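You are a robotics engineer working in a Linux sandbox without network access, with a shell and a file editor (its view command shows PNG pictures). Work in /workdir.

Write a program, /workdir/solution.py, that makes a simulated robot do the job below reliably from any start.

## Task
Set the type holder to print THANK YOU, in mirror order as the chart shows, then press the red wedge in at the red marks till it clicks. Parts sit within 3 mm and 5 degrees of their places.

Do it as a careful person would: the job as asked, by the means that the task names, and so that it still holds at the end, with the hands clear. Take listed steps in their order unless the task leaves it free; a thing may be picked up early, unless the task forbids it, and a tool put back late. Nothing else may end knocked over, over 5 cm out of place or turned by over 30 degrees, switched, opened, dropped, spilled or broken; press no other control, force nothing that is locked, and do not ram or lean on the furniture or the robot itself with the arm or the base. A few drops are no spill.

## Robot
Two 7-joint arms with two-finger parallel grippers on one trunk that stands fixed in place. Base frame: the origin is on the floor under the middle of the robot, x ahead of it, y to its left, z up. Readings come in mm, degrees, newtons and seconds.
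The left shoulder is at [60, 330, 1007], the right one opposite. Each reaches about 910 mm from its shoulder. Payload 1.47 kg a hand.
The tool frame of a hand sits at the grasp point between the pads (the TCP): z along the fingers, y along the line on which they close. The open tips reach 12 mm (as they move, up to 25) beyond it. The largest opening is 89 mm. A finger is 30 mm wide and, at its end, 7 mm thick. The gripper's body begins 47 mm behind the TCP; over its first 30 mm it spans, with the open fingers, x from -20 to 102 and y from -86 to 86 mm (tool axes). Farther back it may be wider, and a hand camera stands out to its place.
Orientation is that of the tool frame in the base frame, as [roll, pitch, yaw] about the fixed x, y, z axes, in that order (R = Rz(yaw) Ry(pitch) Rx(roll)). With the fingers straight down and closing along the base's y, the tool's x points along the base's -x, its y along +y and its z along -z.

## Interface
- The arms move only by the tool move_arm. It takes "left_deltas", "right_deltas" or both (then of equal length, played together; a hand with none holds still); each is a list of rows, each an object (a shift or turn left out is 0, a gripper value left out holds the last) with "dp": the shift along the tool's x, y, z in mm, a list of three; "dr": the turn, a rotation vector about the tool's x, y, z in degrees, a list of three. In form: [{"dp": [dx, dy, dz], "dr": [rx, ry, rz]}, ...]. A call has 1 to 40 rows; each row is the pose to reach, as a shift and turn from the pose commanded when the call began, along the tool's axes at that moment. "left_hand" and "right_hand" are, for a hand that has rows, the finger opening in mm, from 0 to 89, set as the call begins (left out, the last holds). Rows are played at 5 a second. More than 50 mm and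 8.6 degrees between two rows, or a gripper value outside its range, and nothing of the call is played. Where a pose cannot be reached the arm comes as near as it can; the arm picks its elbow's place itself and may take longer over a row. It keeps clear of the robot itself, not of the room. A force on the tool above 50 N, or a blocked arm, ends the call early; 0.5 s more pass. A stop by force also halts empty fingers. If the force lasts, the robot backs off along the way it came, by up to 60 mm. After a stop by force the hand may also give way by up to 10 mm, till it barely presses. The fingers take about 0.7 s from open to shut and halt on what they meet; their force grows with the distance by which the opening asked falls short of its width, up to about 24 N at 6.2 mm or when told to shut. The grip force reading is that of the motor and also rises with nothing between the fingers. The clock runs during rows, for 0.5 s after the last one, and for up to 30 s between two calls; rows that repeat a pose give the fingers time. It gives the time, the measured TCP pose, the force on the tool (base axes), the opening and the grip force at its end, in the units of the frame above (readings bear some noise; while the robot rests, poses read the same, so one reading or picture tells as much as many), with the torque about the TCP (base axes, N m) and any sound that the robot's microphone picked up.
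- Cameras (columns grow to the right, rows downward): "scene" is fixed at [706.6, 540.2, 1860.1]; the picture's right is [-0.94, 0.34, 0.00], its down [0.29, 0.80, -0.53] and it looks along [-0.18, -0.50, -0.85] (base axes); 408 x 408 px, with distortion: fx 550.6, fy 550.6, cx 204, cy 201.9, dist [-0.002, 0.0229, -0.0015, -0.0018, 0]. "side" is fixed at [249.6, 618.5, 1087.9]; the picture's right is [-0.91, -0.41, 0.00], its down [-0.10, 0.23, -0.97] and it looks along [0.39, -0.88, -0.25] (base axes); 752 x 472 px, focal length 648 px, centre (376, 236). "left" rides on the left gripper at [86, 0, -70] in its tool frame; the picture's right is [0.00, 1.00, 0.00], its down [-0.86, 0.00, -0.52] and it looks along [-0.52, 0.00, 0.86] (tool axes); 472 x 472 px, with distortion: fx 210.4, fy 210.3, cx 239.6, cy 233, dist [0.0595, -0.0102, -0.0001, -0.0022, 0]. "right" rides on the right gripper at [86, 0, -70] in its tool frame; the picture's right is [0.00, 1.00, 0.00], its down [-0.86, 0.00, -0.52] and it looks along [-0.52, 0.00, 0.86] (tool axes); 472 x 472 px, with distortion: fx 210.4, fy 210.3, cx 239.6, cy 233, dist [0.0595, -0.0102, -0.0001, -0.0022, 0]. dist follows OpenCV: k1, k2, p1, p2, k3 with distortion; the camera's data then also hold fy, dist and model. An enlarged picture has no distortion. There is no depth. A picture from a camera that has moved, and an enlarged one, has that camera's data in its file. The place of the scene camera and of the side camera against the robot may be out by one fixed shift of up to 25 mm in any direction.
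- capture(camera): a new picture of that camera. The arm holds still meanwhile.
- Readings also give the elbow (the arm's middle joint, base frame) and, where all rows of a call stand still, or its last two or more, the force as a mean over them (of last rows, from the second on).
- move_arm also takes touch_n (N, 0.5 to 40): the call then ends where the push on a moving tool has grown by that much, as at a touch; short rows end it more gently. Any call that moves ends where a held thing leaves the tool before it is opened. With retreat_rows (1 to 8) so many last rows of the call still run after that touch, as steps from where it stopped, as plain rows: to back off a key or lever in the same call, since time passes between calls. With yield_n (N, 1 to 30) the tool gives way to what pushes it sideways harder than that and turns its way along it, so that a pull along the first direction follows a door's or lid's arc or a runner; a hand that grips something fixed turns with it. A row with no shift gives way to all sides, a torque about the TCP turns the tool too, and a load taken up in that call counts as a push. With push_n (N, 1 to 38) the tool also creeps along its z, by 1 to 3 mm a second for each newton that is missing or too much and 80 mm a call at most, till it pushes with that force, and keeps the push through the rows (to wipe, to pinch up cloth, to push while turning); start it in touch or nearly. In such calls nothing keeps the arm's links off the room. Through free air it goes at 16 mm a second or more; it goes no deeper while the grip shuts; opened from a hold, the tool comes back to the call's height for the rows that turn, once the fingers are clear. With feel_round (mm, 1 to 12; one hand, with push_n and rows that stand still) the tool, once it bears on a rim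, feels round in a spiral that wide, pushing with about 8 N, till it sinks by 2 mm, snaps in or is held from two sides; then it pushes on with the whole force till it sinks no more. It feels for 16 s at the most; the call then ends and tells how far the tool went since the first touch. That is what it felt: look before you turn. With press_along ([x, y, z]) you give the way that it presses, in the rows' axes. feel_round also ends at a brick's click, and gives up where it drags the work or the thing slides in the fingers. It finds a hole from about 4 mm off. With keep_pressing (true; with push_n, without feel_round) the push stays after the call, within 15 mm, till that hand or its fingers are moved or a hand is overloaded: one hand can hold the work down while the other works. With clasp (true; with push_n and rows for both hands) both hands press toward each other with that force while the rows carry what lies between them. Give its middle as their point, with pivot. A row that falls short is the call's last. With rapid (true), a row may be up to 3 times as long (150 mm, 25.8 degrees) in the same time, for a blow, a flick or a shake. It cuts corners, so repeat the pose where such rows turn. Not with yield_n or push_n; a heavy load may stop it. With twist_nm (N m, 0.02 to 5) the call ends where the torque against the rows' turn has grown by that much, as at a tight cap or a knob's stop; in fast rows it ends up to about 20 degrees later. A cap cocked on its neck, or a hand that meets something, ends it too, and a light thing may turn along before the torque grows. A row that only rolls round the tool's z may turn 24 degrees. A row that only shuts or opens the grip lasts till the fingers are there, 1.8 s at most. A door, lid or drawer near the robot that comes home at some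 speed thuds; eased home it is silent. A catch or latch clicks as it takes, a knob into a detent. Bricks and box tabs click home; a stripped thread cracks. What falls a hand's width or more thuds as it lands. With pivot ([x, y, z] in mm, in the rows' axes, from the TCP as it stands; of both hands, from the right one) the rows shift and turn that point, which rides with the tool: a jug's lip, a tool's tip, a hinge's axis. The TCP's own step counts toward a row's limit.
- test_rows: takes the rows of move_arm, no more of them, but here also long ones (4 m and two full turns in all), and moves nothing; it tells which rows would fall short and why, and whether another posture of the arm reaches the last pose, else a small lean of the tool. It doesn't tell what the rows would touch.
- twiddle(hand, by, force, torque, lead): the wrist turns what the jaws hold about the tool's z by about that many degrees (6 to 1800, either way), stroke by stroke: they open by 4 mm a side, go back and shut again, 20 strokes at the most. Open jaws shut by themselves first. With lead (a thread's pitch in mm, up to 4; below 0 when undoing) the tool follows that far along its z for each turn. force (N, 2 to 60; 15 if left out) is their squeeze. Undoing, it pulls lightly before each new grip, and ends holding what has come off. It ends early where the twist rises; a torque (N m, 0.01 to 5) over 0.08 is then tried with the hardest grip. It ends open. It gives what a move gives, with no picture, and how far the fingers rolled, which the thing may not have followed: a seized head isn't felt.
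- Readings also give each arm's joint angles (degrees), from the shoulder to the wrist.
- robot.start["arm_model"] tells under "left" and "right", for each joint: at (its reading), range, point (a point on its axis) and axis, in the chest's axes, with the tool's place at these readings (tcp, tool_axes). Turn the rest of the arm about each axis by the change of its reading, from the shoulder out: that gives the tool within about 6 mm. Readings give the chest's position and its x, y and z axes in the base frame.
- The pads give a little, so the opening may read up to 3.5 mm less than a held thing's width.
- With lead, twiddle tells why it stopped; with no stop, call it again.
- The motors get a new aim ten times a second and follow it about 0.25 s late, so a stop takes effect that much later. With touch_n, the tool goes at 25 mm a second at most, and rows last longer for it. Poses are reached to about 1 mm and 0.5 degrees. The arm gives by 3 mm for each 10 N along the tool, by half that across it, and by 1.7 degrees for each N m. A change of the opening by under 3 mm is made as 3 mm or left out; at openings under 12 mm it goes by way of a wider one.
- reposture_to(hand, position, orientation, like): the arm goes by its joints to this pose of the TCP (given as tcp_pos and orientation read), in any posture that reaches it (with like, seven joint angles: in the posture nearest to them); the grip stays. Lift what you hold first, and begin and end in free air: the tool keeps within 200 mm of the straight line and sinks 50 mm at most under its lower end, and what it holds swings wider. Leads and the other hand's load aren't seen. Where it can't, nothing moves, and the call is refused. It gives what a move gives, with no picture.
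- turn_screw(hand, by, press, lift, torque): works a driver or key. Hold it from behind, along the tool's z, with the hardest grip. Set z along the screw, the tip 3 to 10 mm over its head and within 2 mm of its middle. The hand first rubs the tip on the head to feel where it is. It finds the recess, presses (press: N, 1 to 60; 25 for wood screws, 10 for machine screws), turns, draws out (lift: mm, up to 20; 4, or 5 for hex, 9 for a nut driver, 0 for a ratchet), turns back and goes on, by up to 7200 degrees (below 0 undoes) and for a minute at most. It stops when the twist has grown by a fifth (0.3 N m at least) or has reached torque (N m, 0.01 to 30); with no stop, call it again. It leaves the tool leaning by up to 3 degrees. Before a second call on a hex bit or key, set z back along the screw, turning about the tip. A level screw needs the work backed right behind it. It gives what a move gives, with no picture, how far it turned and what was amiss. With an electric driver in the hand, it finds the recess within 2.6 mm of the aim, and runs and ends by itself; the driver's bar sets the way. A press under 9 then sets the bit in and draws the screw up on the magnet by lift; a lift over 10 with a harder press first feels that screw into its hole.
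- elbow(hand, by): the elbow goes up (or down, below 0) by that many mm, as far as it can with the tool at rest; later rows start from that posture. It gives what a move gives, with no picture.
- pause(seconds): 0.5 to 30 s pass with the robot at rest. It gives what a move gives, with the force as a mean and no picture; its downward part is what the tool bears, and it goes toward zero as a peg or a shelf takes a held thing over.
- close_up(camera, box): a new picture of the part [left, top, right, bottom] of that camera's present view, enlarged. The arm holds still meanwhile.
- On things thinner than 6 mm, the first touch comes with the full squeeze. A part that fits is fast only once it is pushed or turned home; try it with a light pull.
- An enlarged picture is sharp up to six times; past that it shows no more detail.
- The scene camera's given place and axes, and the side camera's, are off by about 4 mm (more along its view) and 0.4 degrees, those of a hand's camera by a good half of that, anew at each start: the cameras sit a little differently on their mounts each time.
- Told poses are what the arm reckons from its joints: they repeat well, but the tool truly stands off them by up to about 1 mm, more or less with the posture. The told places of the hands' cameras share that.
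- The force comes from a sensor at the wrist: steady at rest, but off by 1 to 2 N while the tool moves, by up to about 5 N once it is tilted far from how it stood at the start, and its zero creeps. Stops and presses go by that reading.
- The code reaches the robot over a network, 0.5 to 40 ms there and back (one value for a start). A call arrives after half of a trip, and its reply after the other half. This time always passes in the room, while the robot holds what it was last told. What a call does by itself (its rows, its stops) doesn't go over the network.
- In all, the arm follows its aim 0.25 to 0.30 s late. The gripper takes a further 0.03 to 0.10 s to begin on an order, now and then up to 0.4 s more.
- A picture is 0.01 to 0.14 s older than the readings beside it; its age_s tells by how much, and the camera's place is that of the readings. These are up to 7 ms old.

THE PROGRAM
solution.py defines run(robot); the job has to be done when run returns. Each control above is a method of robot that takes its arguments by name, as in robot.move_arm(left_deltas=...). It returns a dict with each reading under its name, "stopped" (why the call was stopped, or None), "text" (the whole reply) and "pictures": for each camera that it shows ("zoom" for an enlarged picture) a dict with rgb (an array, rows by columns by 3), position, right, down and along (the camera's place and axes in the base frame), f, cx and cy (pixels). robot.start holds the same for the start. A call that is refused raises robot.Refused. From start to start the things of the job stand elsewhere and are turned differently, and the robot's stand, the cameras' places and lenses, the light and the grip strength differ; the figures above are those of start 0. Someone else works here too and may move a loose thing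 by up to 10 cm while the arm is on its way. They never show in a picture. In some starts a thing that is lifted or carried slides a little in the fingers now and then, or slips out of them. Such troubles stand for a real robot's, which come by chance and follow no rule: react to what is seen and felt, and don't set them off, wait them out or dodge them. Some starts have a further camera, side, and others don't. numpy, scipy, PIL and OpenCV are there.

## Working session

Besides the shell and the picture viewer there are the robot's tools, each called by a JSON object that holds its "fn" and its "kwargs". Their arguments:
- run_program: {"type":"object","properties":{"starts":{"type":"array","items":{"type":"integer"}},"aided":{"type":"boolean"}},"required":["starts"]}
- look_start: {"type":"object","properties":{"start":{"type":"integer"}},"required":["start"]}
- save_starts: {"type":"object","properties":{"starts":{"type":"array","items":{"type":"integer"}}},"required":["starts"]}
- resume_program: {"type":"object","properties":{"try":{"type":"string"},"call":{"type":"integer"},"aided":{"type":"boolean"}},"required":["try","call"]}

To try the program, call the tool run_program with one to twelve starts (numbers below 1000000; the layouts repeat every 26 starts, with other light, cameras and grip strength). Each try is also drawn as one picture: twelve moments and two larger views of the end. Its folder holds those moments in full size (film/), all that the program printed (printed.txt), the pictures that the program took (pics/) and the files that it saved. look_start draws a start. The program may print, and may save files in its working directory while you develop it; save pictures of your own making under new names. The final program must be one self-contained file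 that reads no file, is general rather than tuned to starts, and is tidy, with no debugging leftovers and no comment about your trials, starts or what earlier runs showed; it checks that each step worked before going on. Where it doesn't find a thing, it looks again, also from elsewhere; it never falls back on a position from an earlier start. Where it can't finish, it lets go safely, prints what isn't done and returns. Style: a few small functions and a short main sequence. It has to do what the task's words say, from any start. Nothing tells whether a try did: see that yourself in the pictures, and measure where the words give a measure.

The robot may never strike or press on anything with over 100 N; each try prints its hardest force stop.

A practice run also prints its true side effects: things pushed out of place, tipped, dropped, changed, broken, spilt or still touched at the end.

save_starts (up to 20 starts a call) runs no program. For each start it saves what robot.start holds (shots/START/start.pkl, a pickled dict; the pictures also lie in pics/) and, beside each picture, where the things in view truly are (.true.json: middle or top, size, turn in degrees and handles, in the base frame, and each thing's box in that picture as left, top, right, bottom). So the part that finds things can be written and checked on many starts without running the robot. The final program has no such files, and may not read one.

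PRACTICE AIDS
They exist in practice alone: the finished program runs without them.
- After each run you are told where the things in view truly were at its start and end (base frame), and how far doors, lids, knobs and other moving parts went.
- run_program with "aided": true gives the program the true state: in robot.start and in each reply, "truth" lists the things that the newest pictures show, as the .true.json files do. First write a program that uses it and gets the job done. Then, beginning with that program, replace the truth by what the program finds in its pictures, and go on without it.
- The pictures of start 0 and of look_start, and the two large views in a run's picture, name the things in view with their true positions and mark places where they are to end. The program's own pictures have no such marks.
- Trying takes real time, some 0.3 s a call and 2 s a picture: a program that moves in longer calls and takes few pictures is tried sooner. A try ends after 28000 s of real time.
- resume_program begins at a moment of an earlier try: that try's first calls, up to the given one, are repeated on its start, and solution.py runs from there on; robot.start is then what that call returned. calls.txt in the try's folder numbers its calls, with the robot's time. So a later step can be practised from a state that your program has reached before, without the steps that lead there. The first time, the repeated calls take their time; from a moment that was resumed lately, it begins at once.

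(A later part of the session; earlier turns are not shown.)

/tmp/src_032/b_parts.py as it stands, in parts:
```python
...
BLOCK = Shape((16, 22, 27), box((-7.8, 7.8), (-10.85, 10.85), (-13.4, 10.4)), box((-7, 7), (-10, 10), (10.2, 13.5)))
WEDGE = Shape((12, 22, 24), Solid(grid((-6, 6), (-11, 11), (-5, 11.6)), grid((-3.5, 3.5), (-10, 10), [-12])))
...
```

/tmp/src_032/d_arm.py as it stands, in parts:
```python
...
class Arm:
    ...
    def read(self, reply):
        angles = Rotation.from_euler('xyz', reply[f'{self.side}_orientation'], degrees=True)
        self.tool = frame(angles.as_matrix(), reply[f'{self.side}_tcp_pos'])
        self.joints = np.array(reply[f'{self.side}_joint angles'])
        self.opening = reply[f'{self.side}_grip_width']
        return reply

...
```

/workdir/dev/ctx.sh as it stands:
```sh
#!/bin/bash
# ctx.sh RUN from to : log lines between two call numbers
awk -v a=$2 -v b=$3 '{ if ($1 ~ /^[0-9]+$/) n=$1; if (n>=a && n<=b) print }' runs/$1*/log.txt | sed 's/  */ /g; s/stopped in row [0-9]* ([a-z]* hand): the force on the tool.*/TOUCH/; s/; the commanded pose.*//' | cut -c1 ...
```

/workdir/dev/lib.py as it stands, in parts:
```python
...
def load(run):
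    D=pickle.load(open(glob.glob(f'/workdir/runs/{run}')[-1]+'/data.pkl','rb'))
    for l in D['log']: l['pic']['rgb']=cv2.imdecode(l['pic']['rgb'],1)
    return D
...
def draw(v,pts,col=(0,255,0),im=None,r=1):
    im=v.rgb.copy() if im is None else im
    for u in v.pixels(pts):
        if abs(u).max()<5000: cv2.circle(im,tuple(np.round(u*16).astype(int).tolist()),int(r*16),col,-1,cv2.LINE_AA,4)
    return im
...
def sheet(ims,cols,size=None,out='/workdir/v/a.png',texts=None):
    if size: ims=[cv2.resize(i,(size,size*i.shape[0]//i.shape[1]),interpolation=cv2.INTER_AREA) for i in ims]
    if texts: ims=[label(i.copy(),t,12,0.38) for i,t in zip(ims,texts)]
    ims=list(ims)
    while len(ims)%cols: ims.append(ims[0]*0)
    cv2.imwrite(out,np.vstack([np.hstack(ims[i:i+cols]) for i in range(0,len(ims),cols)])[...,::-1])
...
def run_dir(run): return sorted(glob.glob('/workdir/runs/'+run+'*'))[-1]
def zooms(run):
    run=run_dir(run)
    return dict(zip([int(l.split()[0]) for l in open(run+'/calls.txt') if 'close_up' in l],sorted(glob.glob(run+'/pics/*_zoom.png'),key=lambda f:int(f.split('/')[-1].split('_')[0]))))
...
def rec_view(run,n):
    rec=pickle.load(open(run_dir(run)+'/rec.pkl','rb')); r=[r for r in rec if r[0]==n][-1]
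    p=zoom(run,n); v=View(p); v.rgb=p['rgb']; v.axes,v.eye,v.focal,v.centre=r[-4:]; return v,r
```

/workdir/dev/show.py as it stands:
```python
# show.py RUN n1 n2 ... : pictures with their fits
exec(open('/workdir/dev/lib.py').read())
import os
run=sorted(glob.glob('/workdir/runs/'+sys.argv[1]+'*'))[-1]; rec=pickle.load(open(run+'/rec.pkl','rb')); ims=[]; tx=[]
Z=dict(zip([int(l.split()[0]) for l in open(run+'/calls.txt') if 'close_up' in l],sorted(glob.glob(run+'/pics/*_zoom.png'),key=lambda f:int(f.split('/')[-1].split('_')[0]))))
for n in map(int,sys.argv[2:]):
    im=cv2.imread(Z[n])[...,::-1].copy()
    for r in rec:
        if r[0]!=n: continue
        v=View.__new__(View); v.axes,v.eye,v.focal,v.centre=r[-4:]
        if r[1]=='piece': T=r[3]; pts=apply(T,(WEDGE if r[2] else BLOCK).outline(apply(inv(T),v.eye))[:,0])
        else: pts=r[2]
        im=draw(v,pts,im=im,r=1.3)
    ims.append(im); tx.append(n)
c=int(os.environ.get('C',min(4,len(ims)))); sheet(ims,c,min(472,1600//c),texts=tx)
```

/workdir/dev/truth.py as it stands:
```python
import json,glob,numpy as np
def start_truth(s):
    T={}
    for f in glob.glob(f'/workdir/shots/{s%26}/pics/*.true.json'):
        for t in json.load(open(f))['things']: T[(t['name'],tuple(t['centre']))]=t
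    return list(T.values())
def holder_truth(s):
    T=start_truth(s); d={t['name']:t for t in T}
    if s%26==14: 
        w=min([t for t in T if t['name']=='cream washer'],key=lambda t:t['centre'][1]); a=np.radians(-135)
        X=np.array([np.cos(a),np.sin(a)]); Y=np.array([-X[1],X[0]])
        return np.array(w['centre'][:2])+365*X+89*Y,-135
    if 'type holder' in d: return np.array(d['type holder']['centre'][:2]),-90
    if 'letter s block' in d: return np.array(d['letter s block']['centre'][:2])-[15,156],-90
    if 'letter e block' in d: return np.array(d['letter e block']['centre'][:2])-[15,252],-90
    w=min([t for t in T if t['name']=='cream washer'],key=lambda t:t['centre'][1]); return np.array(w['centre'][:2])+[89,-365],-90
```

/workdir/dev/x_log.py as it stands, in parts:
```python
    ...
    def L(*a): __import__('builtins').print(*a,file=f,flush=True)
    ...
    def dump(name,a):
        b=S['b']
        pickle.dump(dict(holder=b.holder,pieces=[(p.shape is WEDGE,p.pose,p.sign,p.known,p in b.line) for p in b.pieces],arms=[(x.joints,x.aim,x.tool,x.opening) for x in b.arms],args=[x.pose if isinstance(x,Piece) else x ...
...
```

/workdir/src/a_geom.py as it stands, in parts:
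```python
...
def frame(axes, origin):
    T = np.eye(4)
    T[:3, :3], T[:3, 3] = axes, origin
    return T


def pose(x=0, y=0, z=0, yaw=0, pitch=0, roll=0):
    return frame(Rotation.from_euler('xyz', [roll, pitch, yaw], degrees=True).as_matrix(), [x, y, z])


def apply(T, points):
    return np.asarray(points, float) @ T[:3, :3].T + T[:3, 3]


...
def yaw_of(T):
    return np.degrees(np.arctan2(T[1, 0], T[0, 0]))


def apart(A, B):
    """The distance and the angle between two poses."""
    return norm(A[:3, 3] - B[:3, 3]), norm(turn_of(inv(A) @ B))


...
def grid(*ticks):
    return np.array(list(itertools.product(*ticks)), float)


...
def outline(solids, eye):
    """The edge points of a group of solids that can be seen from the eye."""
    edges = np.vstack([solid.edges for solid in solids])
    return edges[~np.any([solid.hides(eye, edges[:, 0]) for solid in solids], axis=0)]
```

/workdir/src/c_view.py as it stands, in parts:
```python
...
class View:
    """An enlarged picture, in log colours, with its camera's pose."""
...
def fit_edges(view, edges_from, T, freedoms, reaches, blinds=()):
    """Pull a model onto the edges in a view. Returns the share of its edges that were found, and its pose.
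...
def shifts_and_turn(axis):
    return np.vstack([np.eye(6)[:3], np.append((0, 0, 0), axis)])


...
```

```bash
cd /workdir; export OMP_NUM_THREADS=1; W=140 bash dev/ctx.sh 034_start29 595 870 | grep -v -E "fit B 0(\.[0-3][0-9]*)? | read " | grep -v -E "t0.[0-9]d .*w 60|^>>" | cut -c1-120 | head -120
```

```text
595 gl r [ -84.2 -105.5 70. ] y90.2 t25.1d e [-0.5 0.1 0. ] F [ 0.2 0.3 -0.2] w 60.0 
595 PLAN None [-140.7 -50.9 -16.2] y133.6 t90.0 -> [-150. -50. -10.6] y0.0 t0.0 left grasp [-23.8 0. 16.6] [ 0.8 0. -0.6
598 tr r [ 126.6 -241.5 250.1] y-179.8 t0.1d [ 10 -28 -1 134 0 75 -81] 
599 gl l [-533.7 -242.6 249.7] y-179.9 t0.0d e [ 0.1 -0.2 0. ] F [ 0.1 -0.6 -0.2] w 30.7 
601 tr l [-156.7 -51.3 67.6] y-179.5 t35.1d [ 23 29 1 105 50 43 77] 
602 gl l [-157.2 -51. 67.7] y-179.5 t35.1d e [ 0. -0. 0.1] F [ 0. -0.6 -0.3] w 30.7 
603 fit B 0.56 [-147.3 -50.1 -16.2] y132.9 t90.0
604 !! work_on a piece is not where it was
605 gl l [-157.2 -50.8 70. ] y-179.5 t35.1d e [0. 0.2 0. ] F [-0.1 -0.8 -0.3] w 30.7 
607 tr l [-532.7 -241.6 249.7] y179.9 t0.1d [ -9 -28 0 134 0 75 81] 
610 tr r [-139.6 -120.7 196. ] y89.9 t0.1d [34 15 1 97 0 68 35] 
613 PLAN None [-147.3 -50.1 -16.2] y132.9 t90.0 -> [-150. -50. -10.6] y0.0 t0.0 left grasp [-21.1 0. 18.2] [ 0.6 0. -0.8
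616 tr r [ 125.8 -241.5 249.4] y-179.8 t0.2d [ 10 -28 -1 134 0 75 -81] 
617 gl l [-533.9 -242.8 249.5] y179.9 t0.1d e [-0.1 -0.4 -0.2] F [ 0.1 0. -0.7] w 30.7 
621 tr l [-165.8 -49.4 65.3] y-0.0 t55.2d [ 16 32 2 106 75 54 -128] 
622 gl l [-166. -49.7 65.3] y0.2 t55.1d e [-0.6 0.3 0.4] F [ 0.2 -0.4 -0.4] w 30.7 
623 fit B 0.69 [-143.1 -50.5 -16.2] y133.5 t90.0
625 gl l [-161.4 -50.6 37.2] y0.5 t55.2d e [-0.2 -0.1 0.3] F [-0.1 -0.3 -0.4] w 30.7 
626 gl l [-161.3 -50.1 4.6] y0.6 t55.1d e [-0.1 0.4 -0.3] F [ 0.1 -0.2 -0.6] w 30.7 4 
627 gl l [-161.3 -50.1 4.6] y0.6 t55.1d e [-0.1 0.4 -0.3] F [ 0. 0. -0.1] w 22.1 
628 gl l [-161.3 -50.6 44.5] y0.6 t55.1d e [-0.1 -0.1 -0.4] F [ 0.1 -0.3 -0.8] w 22.1 
634 tr l [-171.3 -50.1 47.8] y179.8 t35.1d [ 22 30 0 106 52 42 73] 
635 gl l [-170.9 -49.9 48.1] y179.7 t35.0d e [0.2 0.1 0.5] F [ 0. -0.4 -0.6] w 22.1 
636 grasp_seen 0.91 n 109 d [ 5.4 0.5 -4.1] [ 0. 18.4 0. ]
636 !! work_on a piece has slid in the fingers
637 gl l [-170.8 -50.3 70.1] y179.6 t35.0d e [ 0.3 -0.3 0.1] F [ 0.3 -0.4 -0.8] w 22.1 
643 tr l [-158.7 -40.2 55.8] y-44.7 t36.5d [ 18 52 2 66 31 81 -125] 
644 gl l [-158.7 -40.3 55.9] y-44.7 t36.5d e [-0. 0.3 -0.1] F [ 0. -0.4 -0.9] w 22.1 
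645 grasp_seen 0.72 n 109 d [-1.4 -0.1 -1.2] [-0. 0.2 0. ]
646 gl l [-157.5 -40.7 37.4] y-44.7 t36.5d e [-0.3 -0.1 0.2] F [-0.2 -0.4 -1. ] w 22.1 
647 gl l [-156.9 -41. 21.2] y-44.7 t36.5d e [ 0.3 -0.4 0. ] F [-0.1 -0.3 -0.7] w 22.1 3 
648 gl l [-156.7 -40.7 13.3] y-44.7 t36.5d e [ 0.5 -0.1 4.1] F [ 0. -0.2 -0.3] w 22.1 2 TOUCH
649 gl l [-156.7 -40.7 13.3] y-44.7 t36.5d e [0. 0. 0.] F [-0.1 -0.3 -0.8] w 30.7 
650 gl l [-157.3 -41. 69.9] y-44.7 t36.5d e [-0.6 -0.3 -0.1] F [-0.1 -0.1 -1. ] w 30.7 
654 tr l [-533.8 -242.8 249.3] y-179.9 t0.3d [ -9 -29 0 134 0 74 81] 
657 tr r [-157. -110.7 196.4] y90.2 t0.2d [35 19 1 91 0 70 36] 
660 fit B 0.69 [-148.8 -47.1 -11. ] y-134.4 t88.8d
662 tr r [-147.1 -120.6 196. ] y90.2 t0.1d [34 16 1 95 0 69 36] 
665 PLAN None [-148.8 -47.1 -11. ] y-134.4 t88.8d -> [-150. -50. -16.2] y0.0 t90.0 right grasp [24. 16.1 0. ] [-0.9 -0.3
666 gl r [-146.4 -120.4 196.2] y90.2 t0.1d e [ 0.9 -0.3 0.2] F [ 0.1 0.2 -0.7] w 36.0 
668 tr r [-160.8 -59.3 72.1] y-132.5 t50.6d [ 49 40 1 90 -56 69 -57] 
669 gl r [-160.9 -59.2 72.3] y-132.6 t50.6d e [ 0.2 -0. 0.2] F [ 1.1 -0.6 -0.7] w 36.0 
670 fit B 0.52 [-153.4 -52.1 -16.2] y152.2 t90.0
671 !! work_on a piece is not where it was
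673 tr r [-148.8 -116.8 195.9] y90.0 t0.1d [38 17 -3 94 1 69 35] 
676 PLAN None [-153.4 -52.1 -16.2] y152.2 t90.0 -> [-150. -50. -10.6] y0.0 t0.0 left grasp [-21.1 0. 18.2] [ 0.6 0. -0.8
679 tr r [ 126.1 -241.9 249.7] y179.9 t0.2d [ 9 -29 -1 134 0 74 -81] 
680 gl l [-533.6 -242.6 249.5] y179.9 t0.3d e [ 0.2 -0.2 -0.2] F [ 0.2 -0.5 -0.5] w 30.7 
687 tr l [-166.9 -40. 65.2] y-43.8 t55.0d [ 28 68 -35 49 74 110 -133] 
688 gl l [-166.9 -39.9 65.3] y-43.6 t55.0d e [-0.4 -0.5 0.4] F [ 0. -0.3 -0.5] w 30.7 
689 fit B 0.62 [-150.5 -47.3 -10.5] y-132.6 t85.8d
690 !! work_on a piece is not where it was
691 gl l [-166.7 -40. 69.9] y-43.6 t55.0d e [-0.2 -0.6 -0.1] F [ 0.2 -0.3 -0.8] w 30.7 
697 tr l [-534. -242.6 250.1] y180.0 t0.1d [-10 -28 1 134 0 75 81] 
700 tr r [-153.7 -122.4 196.1] y90.1 t0.2d [35 17 1 94 0 69 36] 
703 PLAN None [-150.5 -47.3 -10.5] y-132.6 t85.8d -> [-150. -50. -10.6] y45.0 t0.0 left grasp [ 0. 25.4 17.8] [ 0. -0.8 
706 tr r [ 126.3 -241.2 250.1] y-179.8 t0.1d [ 10 -28 -1 134 0 75 -81] 
707 gl l [-533.7 -242.3 250.1] y179.9 t0.1d e [0.1 0.1 0.4] F [ 0.2 -0.4 -0.3] w 24.8 
709 tr l [-170.7 -38.9 72.6] y122.7 t42.9d [16 40 0 87 47 67 33] 
710 gl l [-169.7 -39. 72.5] y122.7 t42.9d e [0.4 0.6 0.3] F [ 0. -0.4 -0.4] w 24.8 
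711 fit B 0.56 [-153.8 -44.7 -16.2] y104.9 t90.0
712 !! work_on a piece is not where it was
714 tr l [-533.1 -242.2 249.7] y-179.8 t0.2d [-10 -28 1 134 0 74 81] 
717 tr r [-151.5 -116.9 196.1] y90.1 t0.2d [34 17 2 94 0 69 36] 
720 PLAN None [-153.8 -44.7 -16.2] y104.9 t90.0 -> [-150. -50. -10.6] y0.0 t0.0 left grasp [-23.8 0. 16.6] [ 0.8 0. -0.6
723 tr r [ 126. -240.9 250.2] y-179.7 t0.2d [ 10 -28 -1 133 0 75 -81] 
724 gl l [-533.6 -242. 249.4] y-179.9 t0.1d e [ 0.2 0.4 -0.3] F [ 0.3 -0.3 -0.4] w 30.7 
726 tr l [-165.6 -33.5 67.4] y136.2 t35.2d [19 50 1 66 32 81 56] 
727 gl l [-165.9 -33.3 67.8] y136.3 t35.1d e [-0. -0.1 0.2] F [-0.2 -0.3 -0.8] w 30.7 
728 fit B 0.7 [-153.6 -44.3 -16.2] y104.1 t90.0
730 gl l [-165.7 -32.6 40.2] y135.7 t35.2d e [-0.2 -0. 0.6] F [-0.2 -0. -0.7] w 30.7 
731 gl l [-165.7 -32.5 7.4] y135.7 t35.2d e [-0.2 0.1 -0.2] F [ 0. -0.2 -0.6] w 30.7 4 
732 gl l [-165.8 -32.5 7.6] y135.8 t35.2d e [-0.3 0.1 0. ] F [ 0. -0.5 -0.1] w 21.6 
733 gl l [-165.7 -32.6 47.7] y135.7 t35.2d e [-0.2 -0. 0.1] F [ 0.1 -0.5 -0.5] w 21.6 
738 tr l [-173.8 -49.8 46.3] y0.3 t54.9d [ 15 34 2 107 76 52 -131] 
739 gl l [-173.8 -49.7 46.3] y-0.2 t54.9d e [-0.1 0.3 0.3] F [ 0.2 -0.5 -0.6] w 21.6 
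740 grasp_seen 0.77 n 126 d [ 2.8 -0.4 -5.1] [-0. 0.1 -0. ]
741 gl l [-176.4 -49.5 31. ] y-0.2 t54.9d e [ 0.2 0.2 -0. ] F [ 0.1 -0.8 -0.6] w 21.6 
742 gl l [-176.7 -49.7 15.3] y-0.2 t54.9d e [-0.1 -0. 0.3] F [ 0.2 -0.2 -0.3] w 21.6 3 
743 gl l [-176.6 -49.9 7.6] y-0.2 t54.9d e [-0. -0.2 4.6] F [ 0.1 -0.3 0.1] w 21.6 2 TOUCH
744 gl l [-176.6 -49.9 7.7] y-0.2 t54.9d e [0. 0. 0.1] F [ 0.2 -0.5 -0.2] w 30.1 
745 gl l [-177.2 -49.9 69.9] y-0.2 t54.9d e [-0.6 -0. -0.1] F [ 0.3 -0.5 -0.4] w 30.1 
749 tr l [-534.3 -242.9 249.8] y-179.8 t0.2d [ -9 -29 1 134 0 74 81] 
753 tr r [-196.8 -89.6 95. ] y2.4 t25.0d [ 39 20 -1 118 -10 18 137] 
754 gl r [-196.9 -89.7 95. ] y2.5 t24.9d e [ 0.3 -0.3 0.2] F [ 0.2 0.4 -0.7] w 60.0 
755 fit B 0.73 [-147.3 -50.1 -10.6] y-178.7 t0.0
756 PLAN None [-204. -18.1 -16.2] y-180.0 t90.0 -> [-200. 0. -10.6] y0.0 t0.0 left grasp [-23.6 0. 17.7] [ 0.6 0. -0.8]
760 tr r [ 126.7 -241.9 249.6] y-179.9 t0.1d [ 9 -29 0 134 0 75 -81] 
761 gl l [-533.8 -242.5 249.9] y-179.9 t0.1d e [ 0. -0.1 0.2] F [ 0.1 -0.4 -0.4] w 30.1 
765 tr l [-221.4 -17.5 67.3] y-0.4 t55.1d [ 10 35 0 102 70 59 -128] 
766 gl l [-221.5 -17.8 67.4] y-0.2 t55.0d e [0.2 0.3 0. ] F [ 0.2 -0.4 -0.2] w 30.1 
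767 fit B 0.72 [-204.7 -19.9 -16.2] y-143.4 t90.0
769 gl l [-222. -20. 39.8] y-0.2 t55.1d e [ 0.3 -0.1 0.4] F [ 0.4 0. -0.4] w 30.1 
770 gl l [-222.5 -19.9 7.2] y-0.2 t55.0d e [-0.2 -0. -0.2] F [ 0. -0.5 -0.3] w 30.1 4 
771 gl l [-222.5 -19.9 7.3] y-0.2 t55.0d e [-0.2 -0. -0.1] F [ 0.3 -0.2 -0.3] w 22.1 
772 gl l [-222.3 -19.9 47.5] y-0.2 t55.0d e [ 0. -0. 0.1] F [ 0.4 -0.3 -0.6] w 22.1 
778 tr l [-223.8 -0.2 47. ] y-179.8 t35.0d [15 36 0 97 48 48 72] 
779 gl l [-223.7 -0.1 47.2] y-179.9 t35.0d e [-0.1 -0.1 0.1] F [ 0.5 -0.2 -0.4] w 22.1 
780 grasp_seen 0.84 n 75 d [ 5.2 0.8 -3. ] [-0. 12.2 0. ]
780 !! work_on a piece has slid in the fingers
781 gl l [-223.6 0.3 70. ] y-179.9 t35.0d e [-0. 0.3 0. ] F [ 0.4 -0.6 -0.2] w 22.1 
786 tr l [-230.4 70.8 56.1] y45.2 t42.7d [ 20 37 2 100 76 15 -93] 
787 gl l [-230.4 70.9 56.2] y45.1 t42.7d e [ 0.1 0.3 -0.1] F [ 0.5 -0.3 0. ] w 22.1 
788 grasp_seen 0.78 n 109 d [-0.6 0.4 -0.8] [0. 5.6 0. ]
789 gl l [-226.9 72.8 38.4] y45.2 t37.2d e [0.7 0.2 0.1] F [ 0.5 -0.6 0. ] w 22.1 
790 gl l [-227.2 72.4 21.9] y45.2 t37.2d e [ 0.4 -0.2 -0.4] F [ 0.7 -0.3 0. ] w 22.1 3 
791 gl l [-227.9 73.2 15.2] y45.2 t37.2d e [-0.3 0.6 4.9] F [ 0.6 -0.5 0. ] w 22.1 2 TOUCH
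792 gl l [-227.9 73.2 15.2] y45.2 t37.2d e [0. 0. 0.] F [ 0.6 -0.5 0. ] w 30.7 
793 gl l [-227.7 72.3 69.9] y45.2 t37.2d e [ 0.2 -0.9 -0.1] F [ 0.9 -0.3 0.2] w 30.7 
795 tr l [-228.4 2.6 196. ] y89.9 t0.1d [24 32 -1 71 0 76 24] 
798 fit B 0.67 [-221.4 79.4 -16.2] y-129.6 t90.0
801 tr l [-532.9 -242.6 250.1] y-179.9 t0.0d [ -9 -28 0 134 0 75 81] 
804 tr r [-204.3 -88.8 195.5] y90.0 t0.2d [38 29 1 77 -1 74 39] 
807 PLAN None [-221.4 79.4 -16.2] y-129.6 t90.0 -> [-200. 0. -10.6] y0.0 t0.0 left grasp [-21.1 0. 18.2] [ 0.6 0. -0.8]
810 tr r [ 125.8 -242. 249.7] y-179.9 t0.1d [ 9 -29 0 134 0 75 -81] 
811 gl l [-534.1 -242.7 249.9] y-179.9 t0.1d e [-0.3 -0.3 0.2] F [ 0.7 -0.7 -0.3] w 30.7 
815 tr l [-234.4 66.6 64.9] y43.8 t55.0d [ 20 35 0 102 110 23 -128] 
816 gl l [-234.5 66.6 64.8] y44.0 t55.0d e [-0.1 -0.2 -0.1] F [ 1. -0.3 0.2] w 30.7 
817 fit B 0.69 [-222.4 79.3 -16.2] y-129.5 t90.0
819 gl l [-235.8 67. 36.9] y44.0 t55.0d e [-0.4 0.4 -0. ] F [ 1.1 -0.4 0.2] w 30.7 
```

```bash
cd /workdir; export OMP_NUM_THREADS=1; C=5 python3 dev/show.py 034_start29 603 623 636 645 660 670 689 711 728 740 755 767 780 788 798
```

```text
(no output)
```

View /workdir/v/a.png

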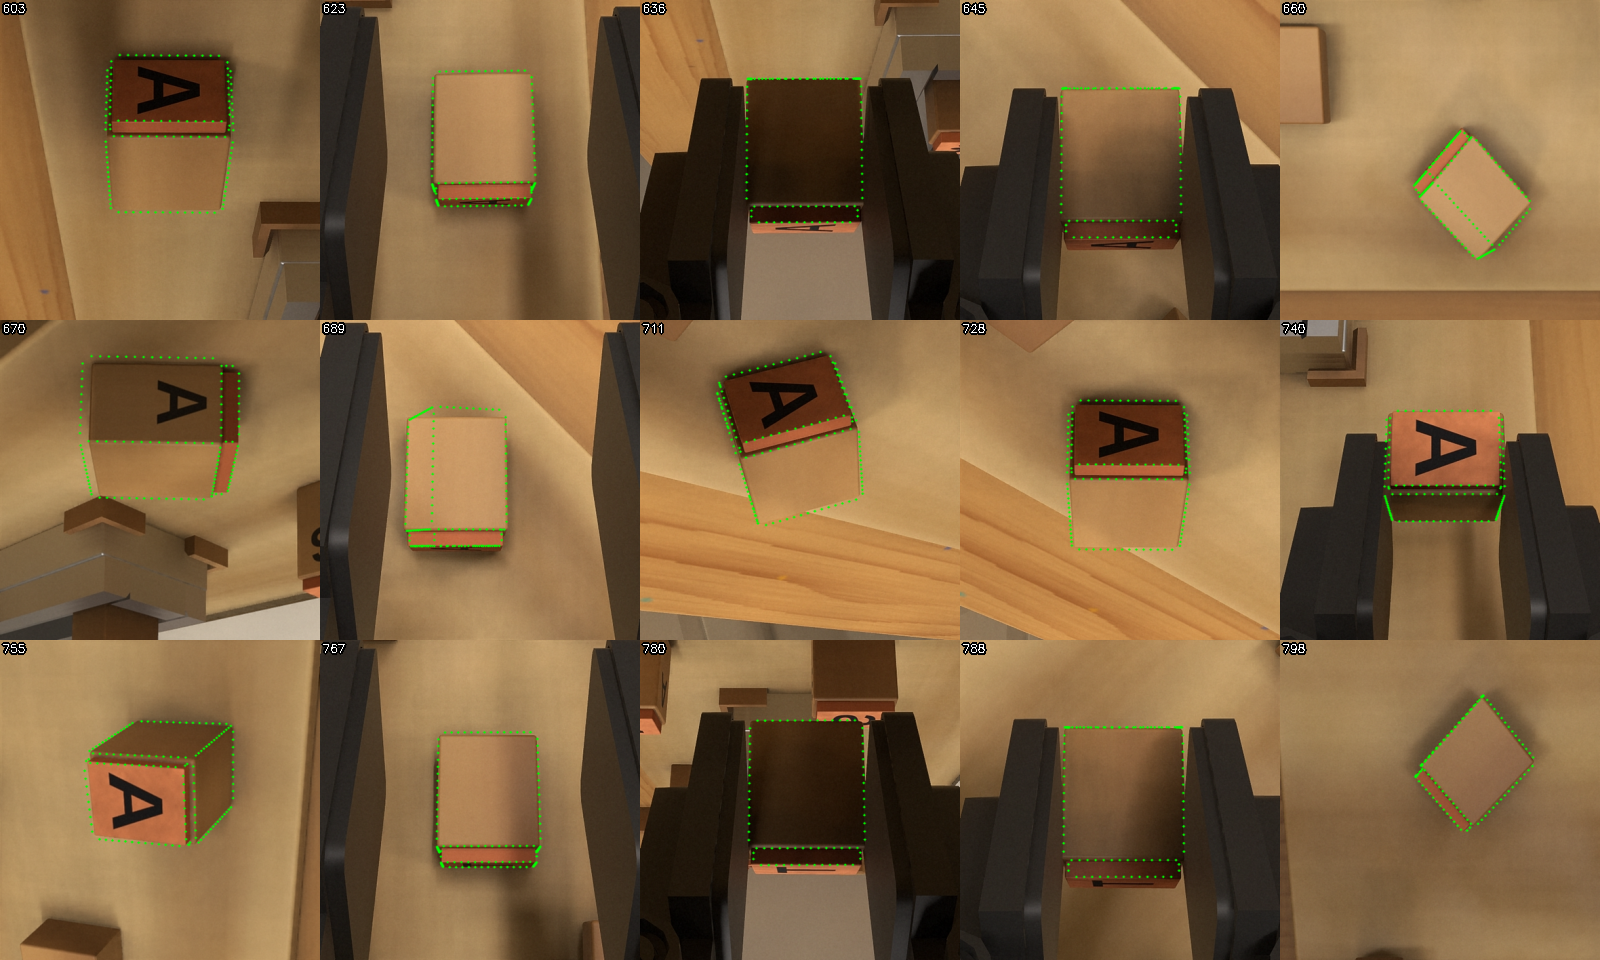

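```bash
cd /workdir; export OMP_NUM_THREADS=1; grep -n -E "^holder|^cal|refit" runs/034_start29/log.txt | head; grep -n -E "^holder|^cal" runs/033_start29/log.txt runs/034_start45/log.txt runs/034_start36/log.txt; echo; grep -h grasp_seen runs/02[45]*/log.txt runs/031*/log.txt | sed 's/[][]/ /g' | awk '{a=sqrt($10^2+$11^2+$12^2); if (a>4) print}' | head -30; grep -h grasp_seen runs/02[45]*/log.txt runs/031*/log.txt | wc -l
```

```text
5:cal right True [-0.9  0.8  1.1]
6:18   refit_holder 0.52 n 398 d [ 0.3 -0.3  0. ] [0.  0.  0.2]
12:holder [ 631.7 -156.3  773.1] -89.81642505920222
49:cal left True [ 1.3 -0.9 -3.4]
167:235   refit_holder 0.59 n 361 d [ 0.6 -0.3  0. ] [ 0.  0. -0.]
173:holder [ 631.7 -156.6  777.2] -90.00487606250519
413:582   refit_holder 0.63 n 69 d [-2.4 -0.3  0. ] [ 0.   0.  -0.1]
runs/033_start29/log.txt:5:cal right True [-0.8  0.5  0.9]
runs/033_start29/log.txt:12:holder [ 631.7 -156.1  773.2] -89.81447510656965
runs/033_start29/log.txt:48:cal left True [ 1.2 -0.7 -3.4]
runs/034_start45/log.txt:5:cal right True [0.2 0.9 1.5]
runs/034_start45/log.txt:12:holder [ 631.2 -105.   773.8] -90.0142938483905
runs/034_start45/log.txt:52:cal left True [-2.3 -0.3  0.4]
runs/034_start36/log.txt:5:cal right True [-0.7  0.9 -2.4]
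runs/034_start36/log.txt:12:holder [ 681.9 -154.5  773.2] -89.82874799485548
runs/034_start36/log.txt:238:cal left True [-0.1  1.1 -1.1]

157   grasp_seen 0.9 n 63 d   4.3 -1.5 -3.3   14.6 -0.  -0.  
288   grasp_seen 0.86 n 100 d   1.8 -0.3 -0.8   -0.   7.4  0.  
560   grasp_seen 0.8 n 99 d   1.5  0.  -0.    -0.  -4.2  0.  
484   grasp_seen 0.78 n 99 d  1.7 0.5 0.    -0.  -4.1 -0.  
417   grasp_seen 0.83 n 99 d   3.8  0.4 -1.3    0.   8.3 -0.  
133   grasp_seen 0.77 n 119 d   0.4  0.  -2.3   5.4 0.  0.  
565   grasp_seen 0.87 n 99 d  -1.1  0.   0.9    0.   4.3 -0.  
277   grasp_seen 0.66 n 126 d   1.5 -2.1  1.6   -12.7   0.   -0.  
167   grasp_seen 0.64 n 126 d   0.8 -0.5  0.3   -0. -5.  0. 
367   grasp_seen 0.9 n 75 d   0.7  0.9 -0.4    0.  15.1 -0.  
501   grasp_seen 0.73 n 99 d  -0.7 -0.3 -0.2   -0.  -4.4 -0.  
475   grasp_seen 0.75 n 99 d   1.4  0.5 -0.4    0.  -4.1  0.  
265   grasp_seen 0.71 n 126 d   0.4  0.5 -1.5    6.1 -0.  -0.  
440   grasp_seen 0.78 n 99 d   1.7  0.1 -0.5    0.  -4.5  0.  
473   grasp_seen 0.86 n 99 d  0.7 0.1 0.2    0.   6.3 -0.  
142   grasp_seen 0.85 n 77 d   2.3  0.5 -2.3    0.   9.7 -0.  
517   grasp_seen 0.79 n 99 d  1.2 0.7 0.6   -0.  -4.2 -0.  
253   grasp_seen 0.76 n 94 d   1.  -1.2 -2.     7.6  0.  -0.  
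426   grasp_seen 0.79 n 99 d   3.  -0.2 -0.4    0.  -6.8  0.  
251   grasp_seen 0.87 n 109 d   6.2  0.4 -3.1    0.  16.8  0.  
489   grasp_seen 0.79 n 99 d   3.2  0.5 -1.1    0.  -6.2 -0.  
219   grasp_seen 0.67 n 126 d  -0.6  0.4 -0.4   -0.  -5.8  0.  
247   grasp_seen 0.84 n 101 d   0.2 -1.  -3.5   18.2 -0.   0.  
309   grasp_seen 0.81 n 102 d  -0.3 -1.7 -1.     5.6 -0.   0.  
102   grasp_seen 0.83 n 109 d   2.2  0.3 -3.    -0. 20.  0. 
489   grasp_seen 0.76 n 99 d   0.9 -0.1  0.2   -0.  -4.6  0.  
480   grasp_seen 0.76 n 99 d  0.5 0.1 0.8    0.  -4.3 -0.  
276   grasp_seen 0.88 n 77 d   1.7  0.2 -2.8   -0.  16.2  0.  
560   grasp_seen 0.72 n 99 d   1.5 -0.  -1.     0.  -4.1 -0.  
274   grasp_seen 0.86 n 101 d   0.1 -0.4 -3.7   18.2 -0.   0.  
383
```

```bash
cd /workdir; export OMP_NUM_THREADS=1; cat > dev/t38.py <<'E'
exec(open('/workdir/dev/lib.py').read())
import re
def cases(prefixes):
    for d in sorted(sum((glob.glob(f'/workdir/runs/{p}*') for p in prefixes),[])):
        run=d.split('/')[-1]; L=open(d+'/log.txt').read().split('\n')
        for i,l in enumerate(L):
            if '  grasp_seen' in l:
                x=list(map(float,re.findall(r'-?\d+\.?\d*',l))); plan=[m for m in L[:i] if ' PLAN ' in m]
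                yield run,int(x[0]),x[1],np.array(x[3:6]),np.array(x[6:9]),plan[-1] if plan else ''
if __name__=='__main__':
    ims=[];tx=[]
    for run,n,s,d,r,plan in cases(['024','025','031']):
        if norm(r)>7.5 and 'wedge' not in plan:
            v,rec=rec_view(run,n); ims.append(draw(v,rec[2],r=1.5)); tx.append(f'{run} {n} {s} {r.round()}')
    print(len(ims)); sheet(ims[:18],6,266,texts=tx[:18])
E
python3 dev/t38.py
```

```text
15
```

View /workdir/v/a.png

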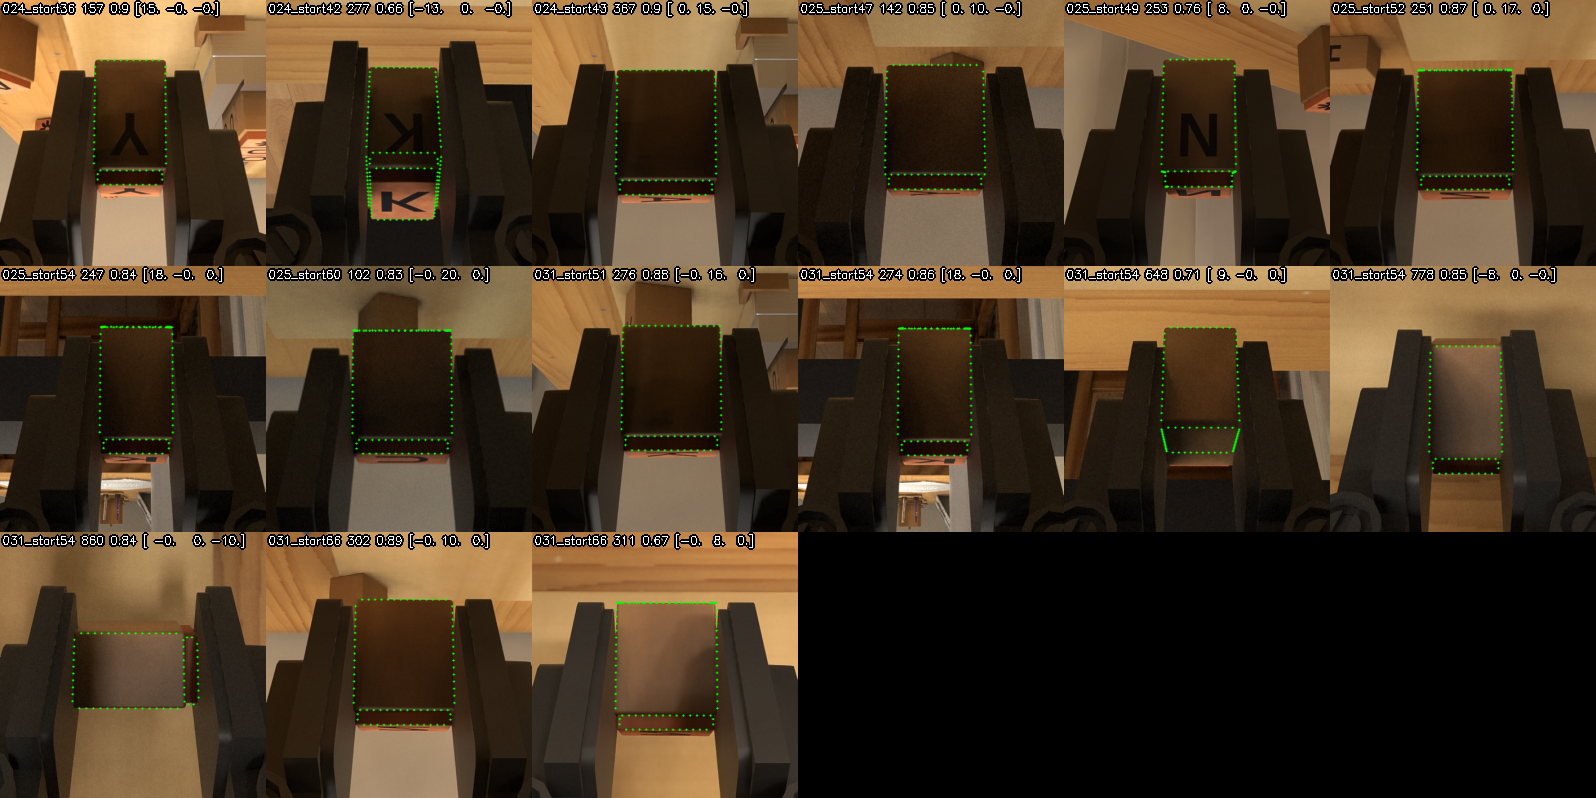

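```bash
cd /workdir; export OMP_NUM_THREADS=1; cat /tmp/mc_drop.txt | wc -l; cat > dev/t39.py <<'E'
exec(open('/workdir/dev/lib.py').read())
import re
from multiprocessing import Pool
def nums(l): return list(map(float,re.findall(r'-?\d+\.?\d*',l)))
def collect(run):
    d=run_dir(run); L=open(d+'/log.txt').read().split('\n'); rec=pickle.load(open(d+'/rec.pkl','rb')); Z=zooms(run); out=[]; plan=None
    for i,l in enumerate(L):
        if l.startswith('holder'): x=nums(l); H=pose(*x[:3],yaw=x[3])
        if 'refit_holder' in l and 'H' in dir():
            x=nums(l); H=H@pose(*x[3:6],yaw=x[8])
        if ' PLAN ' in l: plan=l
        if '  grasp_seen' in l and plan:
            t=plan.split('->')[1]; x=nums(t); n=int(l.split()[0])
            if x[4]==0 and 't0.0d' not in t:
                g=nums(L[i-1].split('gl')[1]); yaw=g[3]+yaw_of(H)
                r=[r for r in rec if r[0]==n][-1]
                out.append(dict(run=run,n=n,file=Z[n],cam=r[-4:],T=H@pose(x[0],x[1],x[2]+40,x[3]),closing=pose(yaw=yaw)[:3,1],tilt=g[4],wedge='wedge' in plan,slot=abs(x[1])<0.1 and abs(x[0])<100,old=nums(l)))
            plan=None
    return out
def view(c):
    p=json.load(open(c['file'][:-4]+'.json')); p['rgb']=cv2.imread(c['file'])[...,::-1].copy(); v=View(p); v.rgb=p['rgb']; v.axes,v.eye,v.focal,v.centre=c['cam']; return v
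def fits(c):
    v=view(c); T=c['T']; closing=c['closing']; shape=WEDGE if c['wedge'] else BLOCK; across=np.cross(closing,(0,0,1)); out=[]
    for x, z, turn in grid(range(-6, 7, 3), range(-6, 7, 3), range(-16, 17, 8)):
        guess = frame(Rotation.from_rotvec(turn * closing, degrees=True).as_matrix() @ T[:3, :3], T[:3, 3] + x * across + z * np.array([0,0,1]))
        share, seen = fit_edges(v, shape.outline, guess, shifts_and_turn(closing), (1.5, 1, 0.6))
        out.append((share,len(shape.outline(apply(inv(seen),v.eye))),*apart(T,seen),seen))
    c['fits']=out; return c
if __name__=='__main__' and len(sys.argv)==1:
    runs=[d.split('/')[-1] for p in ('024','025','031','032','034') for d in glob.glob(f'/workdir/runs/{p}*')]
    C=sum(map(collect,runs),[]); print(len(C))
    C=Pool(2).map(fits,C); pickle.dump(C,open('/tmp/grasps.pkl','wb'))
E
time python3 dev/t39.py
```

```text
131
464
real	1m55.106s
user	3m46.252s
sys	0m0.477s
```

```bash
cd /workdir; export OMP_NUM_THREADS=1; grep -E "NO" /tmp/mc_drop.txt /tmp/mc_move.txt; awk '{print $(NF-1)}' /tmp/mc_drop.txt | sort | uniq -c; wc -l /tmp/mc_move.txt; cat > dev/t40.py <<'E'
import sys; A=sys.argv[1:]; sys.argv=sys.argv[:1]+['x']
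exec(open('/workdir/dev/t39.py').read())
C=pickle.load(open('/tmp/grasps.pkl','rb'))
def pick(c,f):
    n0=c['fits'][62][1]; F=c['fits']
    return max(F,key=lambda r:f(r[0],r[1],r[2],r[3]))
R={'old':lambda s,n,d,a:s-0.02*d-0.003*a,
   'n':lambda s,n,d,a:s*n/120-0.02*d-0.003*a,
   'n-.3':lambda s,n,d,a:(s-0.3)*n/120-0.02*d-0.003*a,
   'n-.3b':lambda s,n,d,a:(s-0.3)*n/120-0.01*d-0.003*a,
   'n-.4':lambda s,n,d,a:(s-0.4)*n/120-0.01*d-0.003*a,
   'sqrt':lambda s,n,d,a:s*(n/120)**.5-0.02*d-0.003*a}
for k,f in R.items():
    for name,sel in (('slot',lambda c:c['slot'] and not c['wedge']),('wedge',lambda c:c['wedge']),('board',lambda c:not c['slot'] and not c['wedge'])):
        P=np.array([pick(c,f)[:4] for c in C if sel(c)])
        print(k,name,len(P),'a>3,5,10:',[(P[:,3]>t).sum() for t in (3,5,10)],'d>2,4:',[(P[:,2]>t).sum() for t in (2,4)],'minshare %.2f'%P[:,0].min(),end=' | ')
    print()
if A:
    f=R[A[0]]; ims=[];tx=[]
    for c in C:
        r=pick(c,f)
        if r[3]>5 or r[2]>3.5:
            v=view(c); sh=WEDGE if c['wedge'] else BLOCK; im=draw(v,apply(c['T'],sh.outline(apply(inv(c['T']),v.eye))[:,0]),(0,120,255),r=1.2)
            ims.append(draw(v,apply(r[4],sh.outline(apply(inv(r[4]),v.eye))[:,0]),im=im,r=1.5)); tx.append(f"{c['run']} {c['n']} {r[0]:.2f} d{r[2]:.1f} a{r[3]:.0f}")
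    print(len(ims)); sheet(ims[:24],6,266,texts=tx[:24])
E
python3 dev/t40.py n-.3 | sed 's/np.int64//g'
```

```text
/tmp/mc_drop.txt:5 L5 K [-143.  189.] y-125 up[0 1 0] NOPLAN0 near 108 n1 t23
/tmp/mc_move.txt:30 L4 T [-115.  187.] y125 up[0 0 1] NOPLAN0 near 106 n1 t34
/tmp/mc_move.txt:47 L21 K [-169.  195.] y169 up[0 0 1] NOPLAN0 near 92 n1 t15
/tmp/mc_move.txt:72 L20 A [-298.  208.] y-101 up[0 0 1] NOPLAN0 near 134 n1 t17
     18 n1
     59 n2
     51 n3
      3 n4
150 /tmp/mc_move.txt
old slot 299 a>3,5,10: [(5), (2), (0)] d>2,4: [(15), (2)] minshare 0.58 | old wedge 47 a>3,5,10: [(28), (6), (0)] d>2,4: [(14), (0)] minshare 0.71 | old board 118 a>3,5,10: [(36), (34), (26)] d>2,4: [(52), (17)] minshare 0.43 | 
n slot 299 a>3,5,10: [(6), (3), (1)] d>2,4: [(16), (2)] minshare 0.58 | n wedge 47 a>3,5,10: [(28), (6), (0)] d>2,4: [(14), (0)] minshare 0.71 | n board 118 a>3,5,10: [(20), (16), (8)] d>2,4: [(39), (8)] minshare 0.43 | 
n-.3 slot 299 a>3,5,10: [(5), (2), (0)] d>2,4: [(15), (2)] minshare 0.58 | n-.3 wedge 47 a>3,5,10: [(28), (6), (0)] d>2,4: [(14), (0)] minshare 0.71 | n-.3 board 118 a>3,5,10: [(20), (16), (9)] d>2,4: [(39), (9)] minshare 0.43 | 
n-.3b slot 299 a>3,5,10: [(7), (3), (0)] d>2,4: [(15), (2)] minshare 0.60 | n-.3b wedge 47 a>3,5,10: [(27), (6), (0)] d>2,4: [(14), (1)] minshare 0.71 | n-.3b board 118 a>3,5,10: [(28), (25), (15)] d>2,4: [(49), (13)] minshare 0.49 | 
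n-.4 slot 299 a>3,5,10: [(7), (3), (0)] d>2,4: [(15), (2)] minshare 0.60 | n-.4 wedge 47 a>3,5,10: [(27), (6), (0)] d>2,4: [(14), (1)] minshare 0.71 | n-.4 board 118 a>3,5,10: [(28), (26), (17)] d>2,4: [(49), (14)] minshare 0.49 | 
sqrt slot 299 a>3,5,10: [(5), (2), (0)] d>2,4: [(15), (2)] minshare 0.58 | sqrt wedge 47 a>3,5,10: [(28), (6), (0)] d>2,4: [(14), (0)] minshare 0.71 | sqrt board 118 a>3,5,10: [(23), (18), (10)] d>2,4: [(42), (10)] minshare 0.43 | 
39
```

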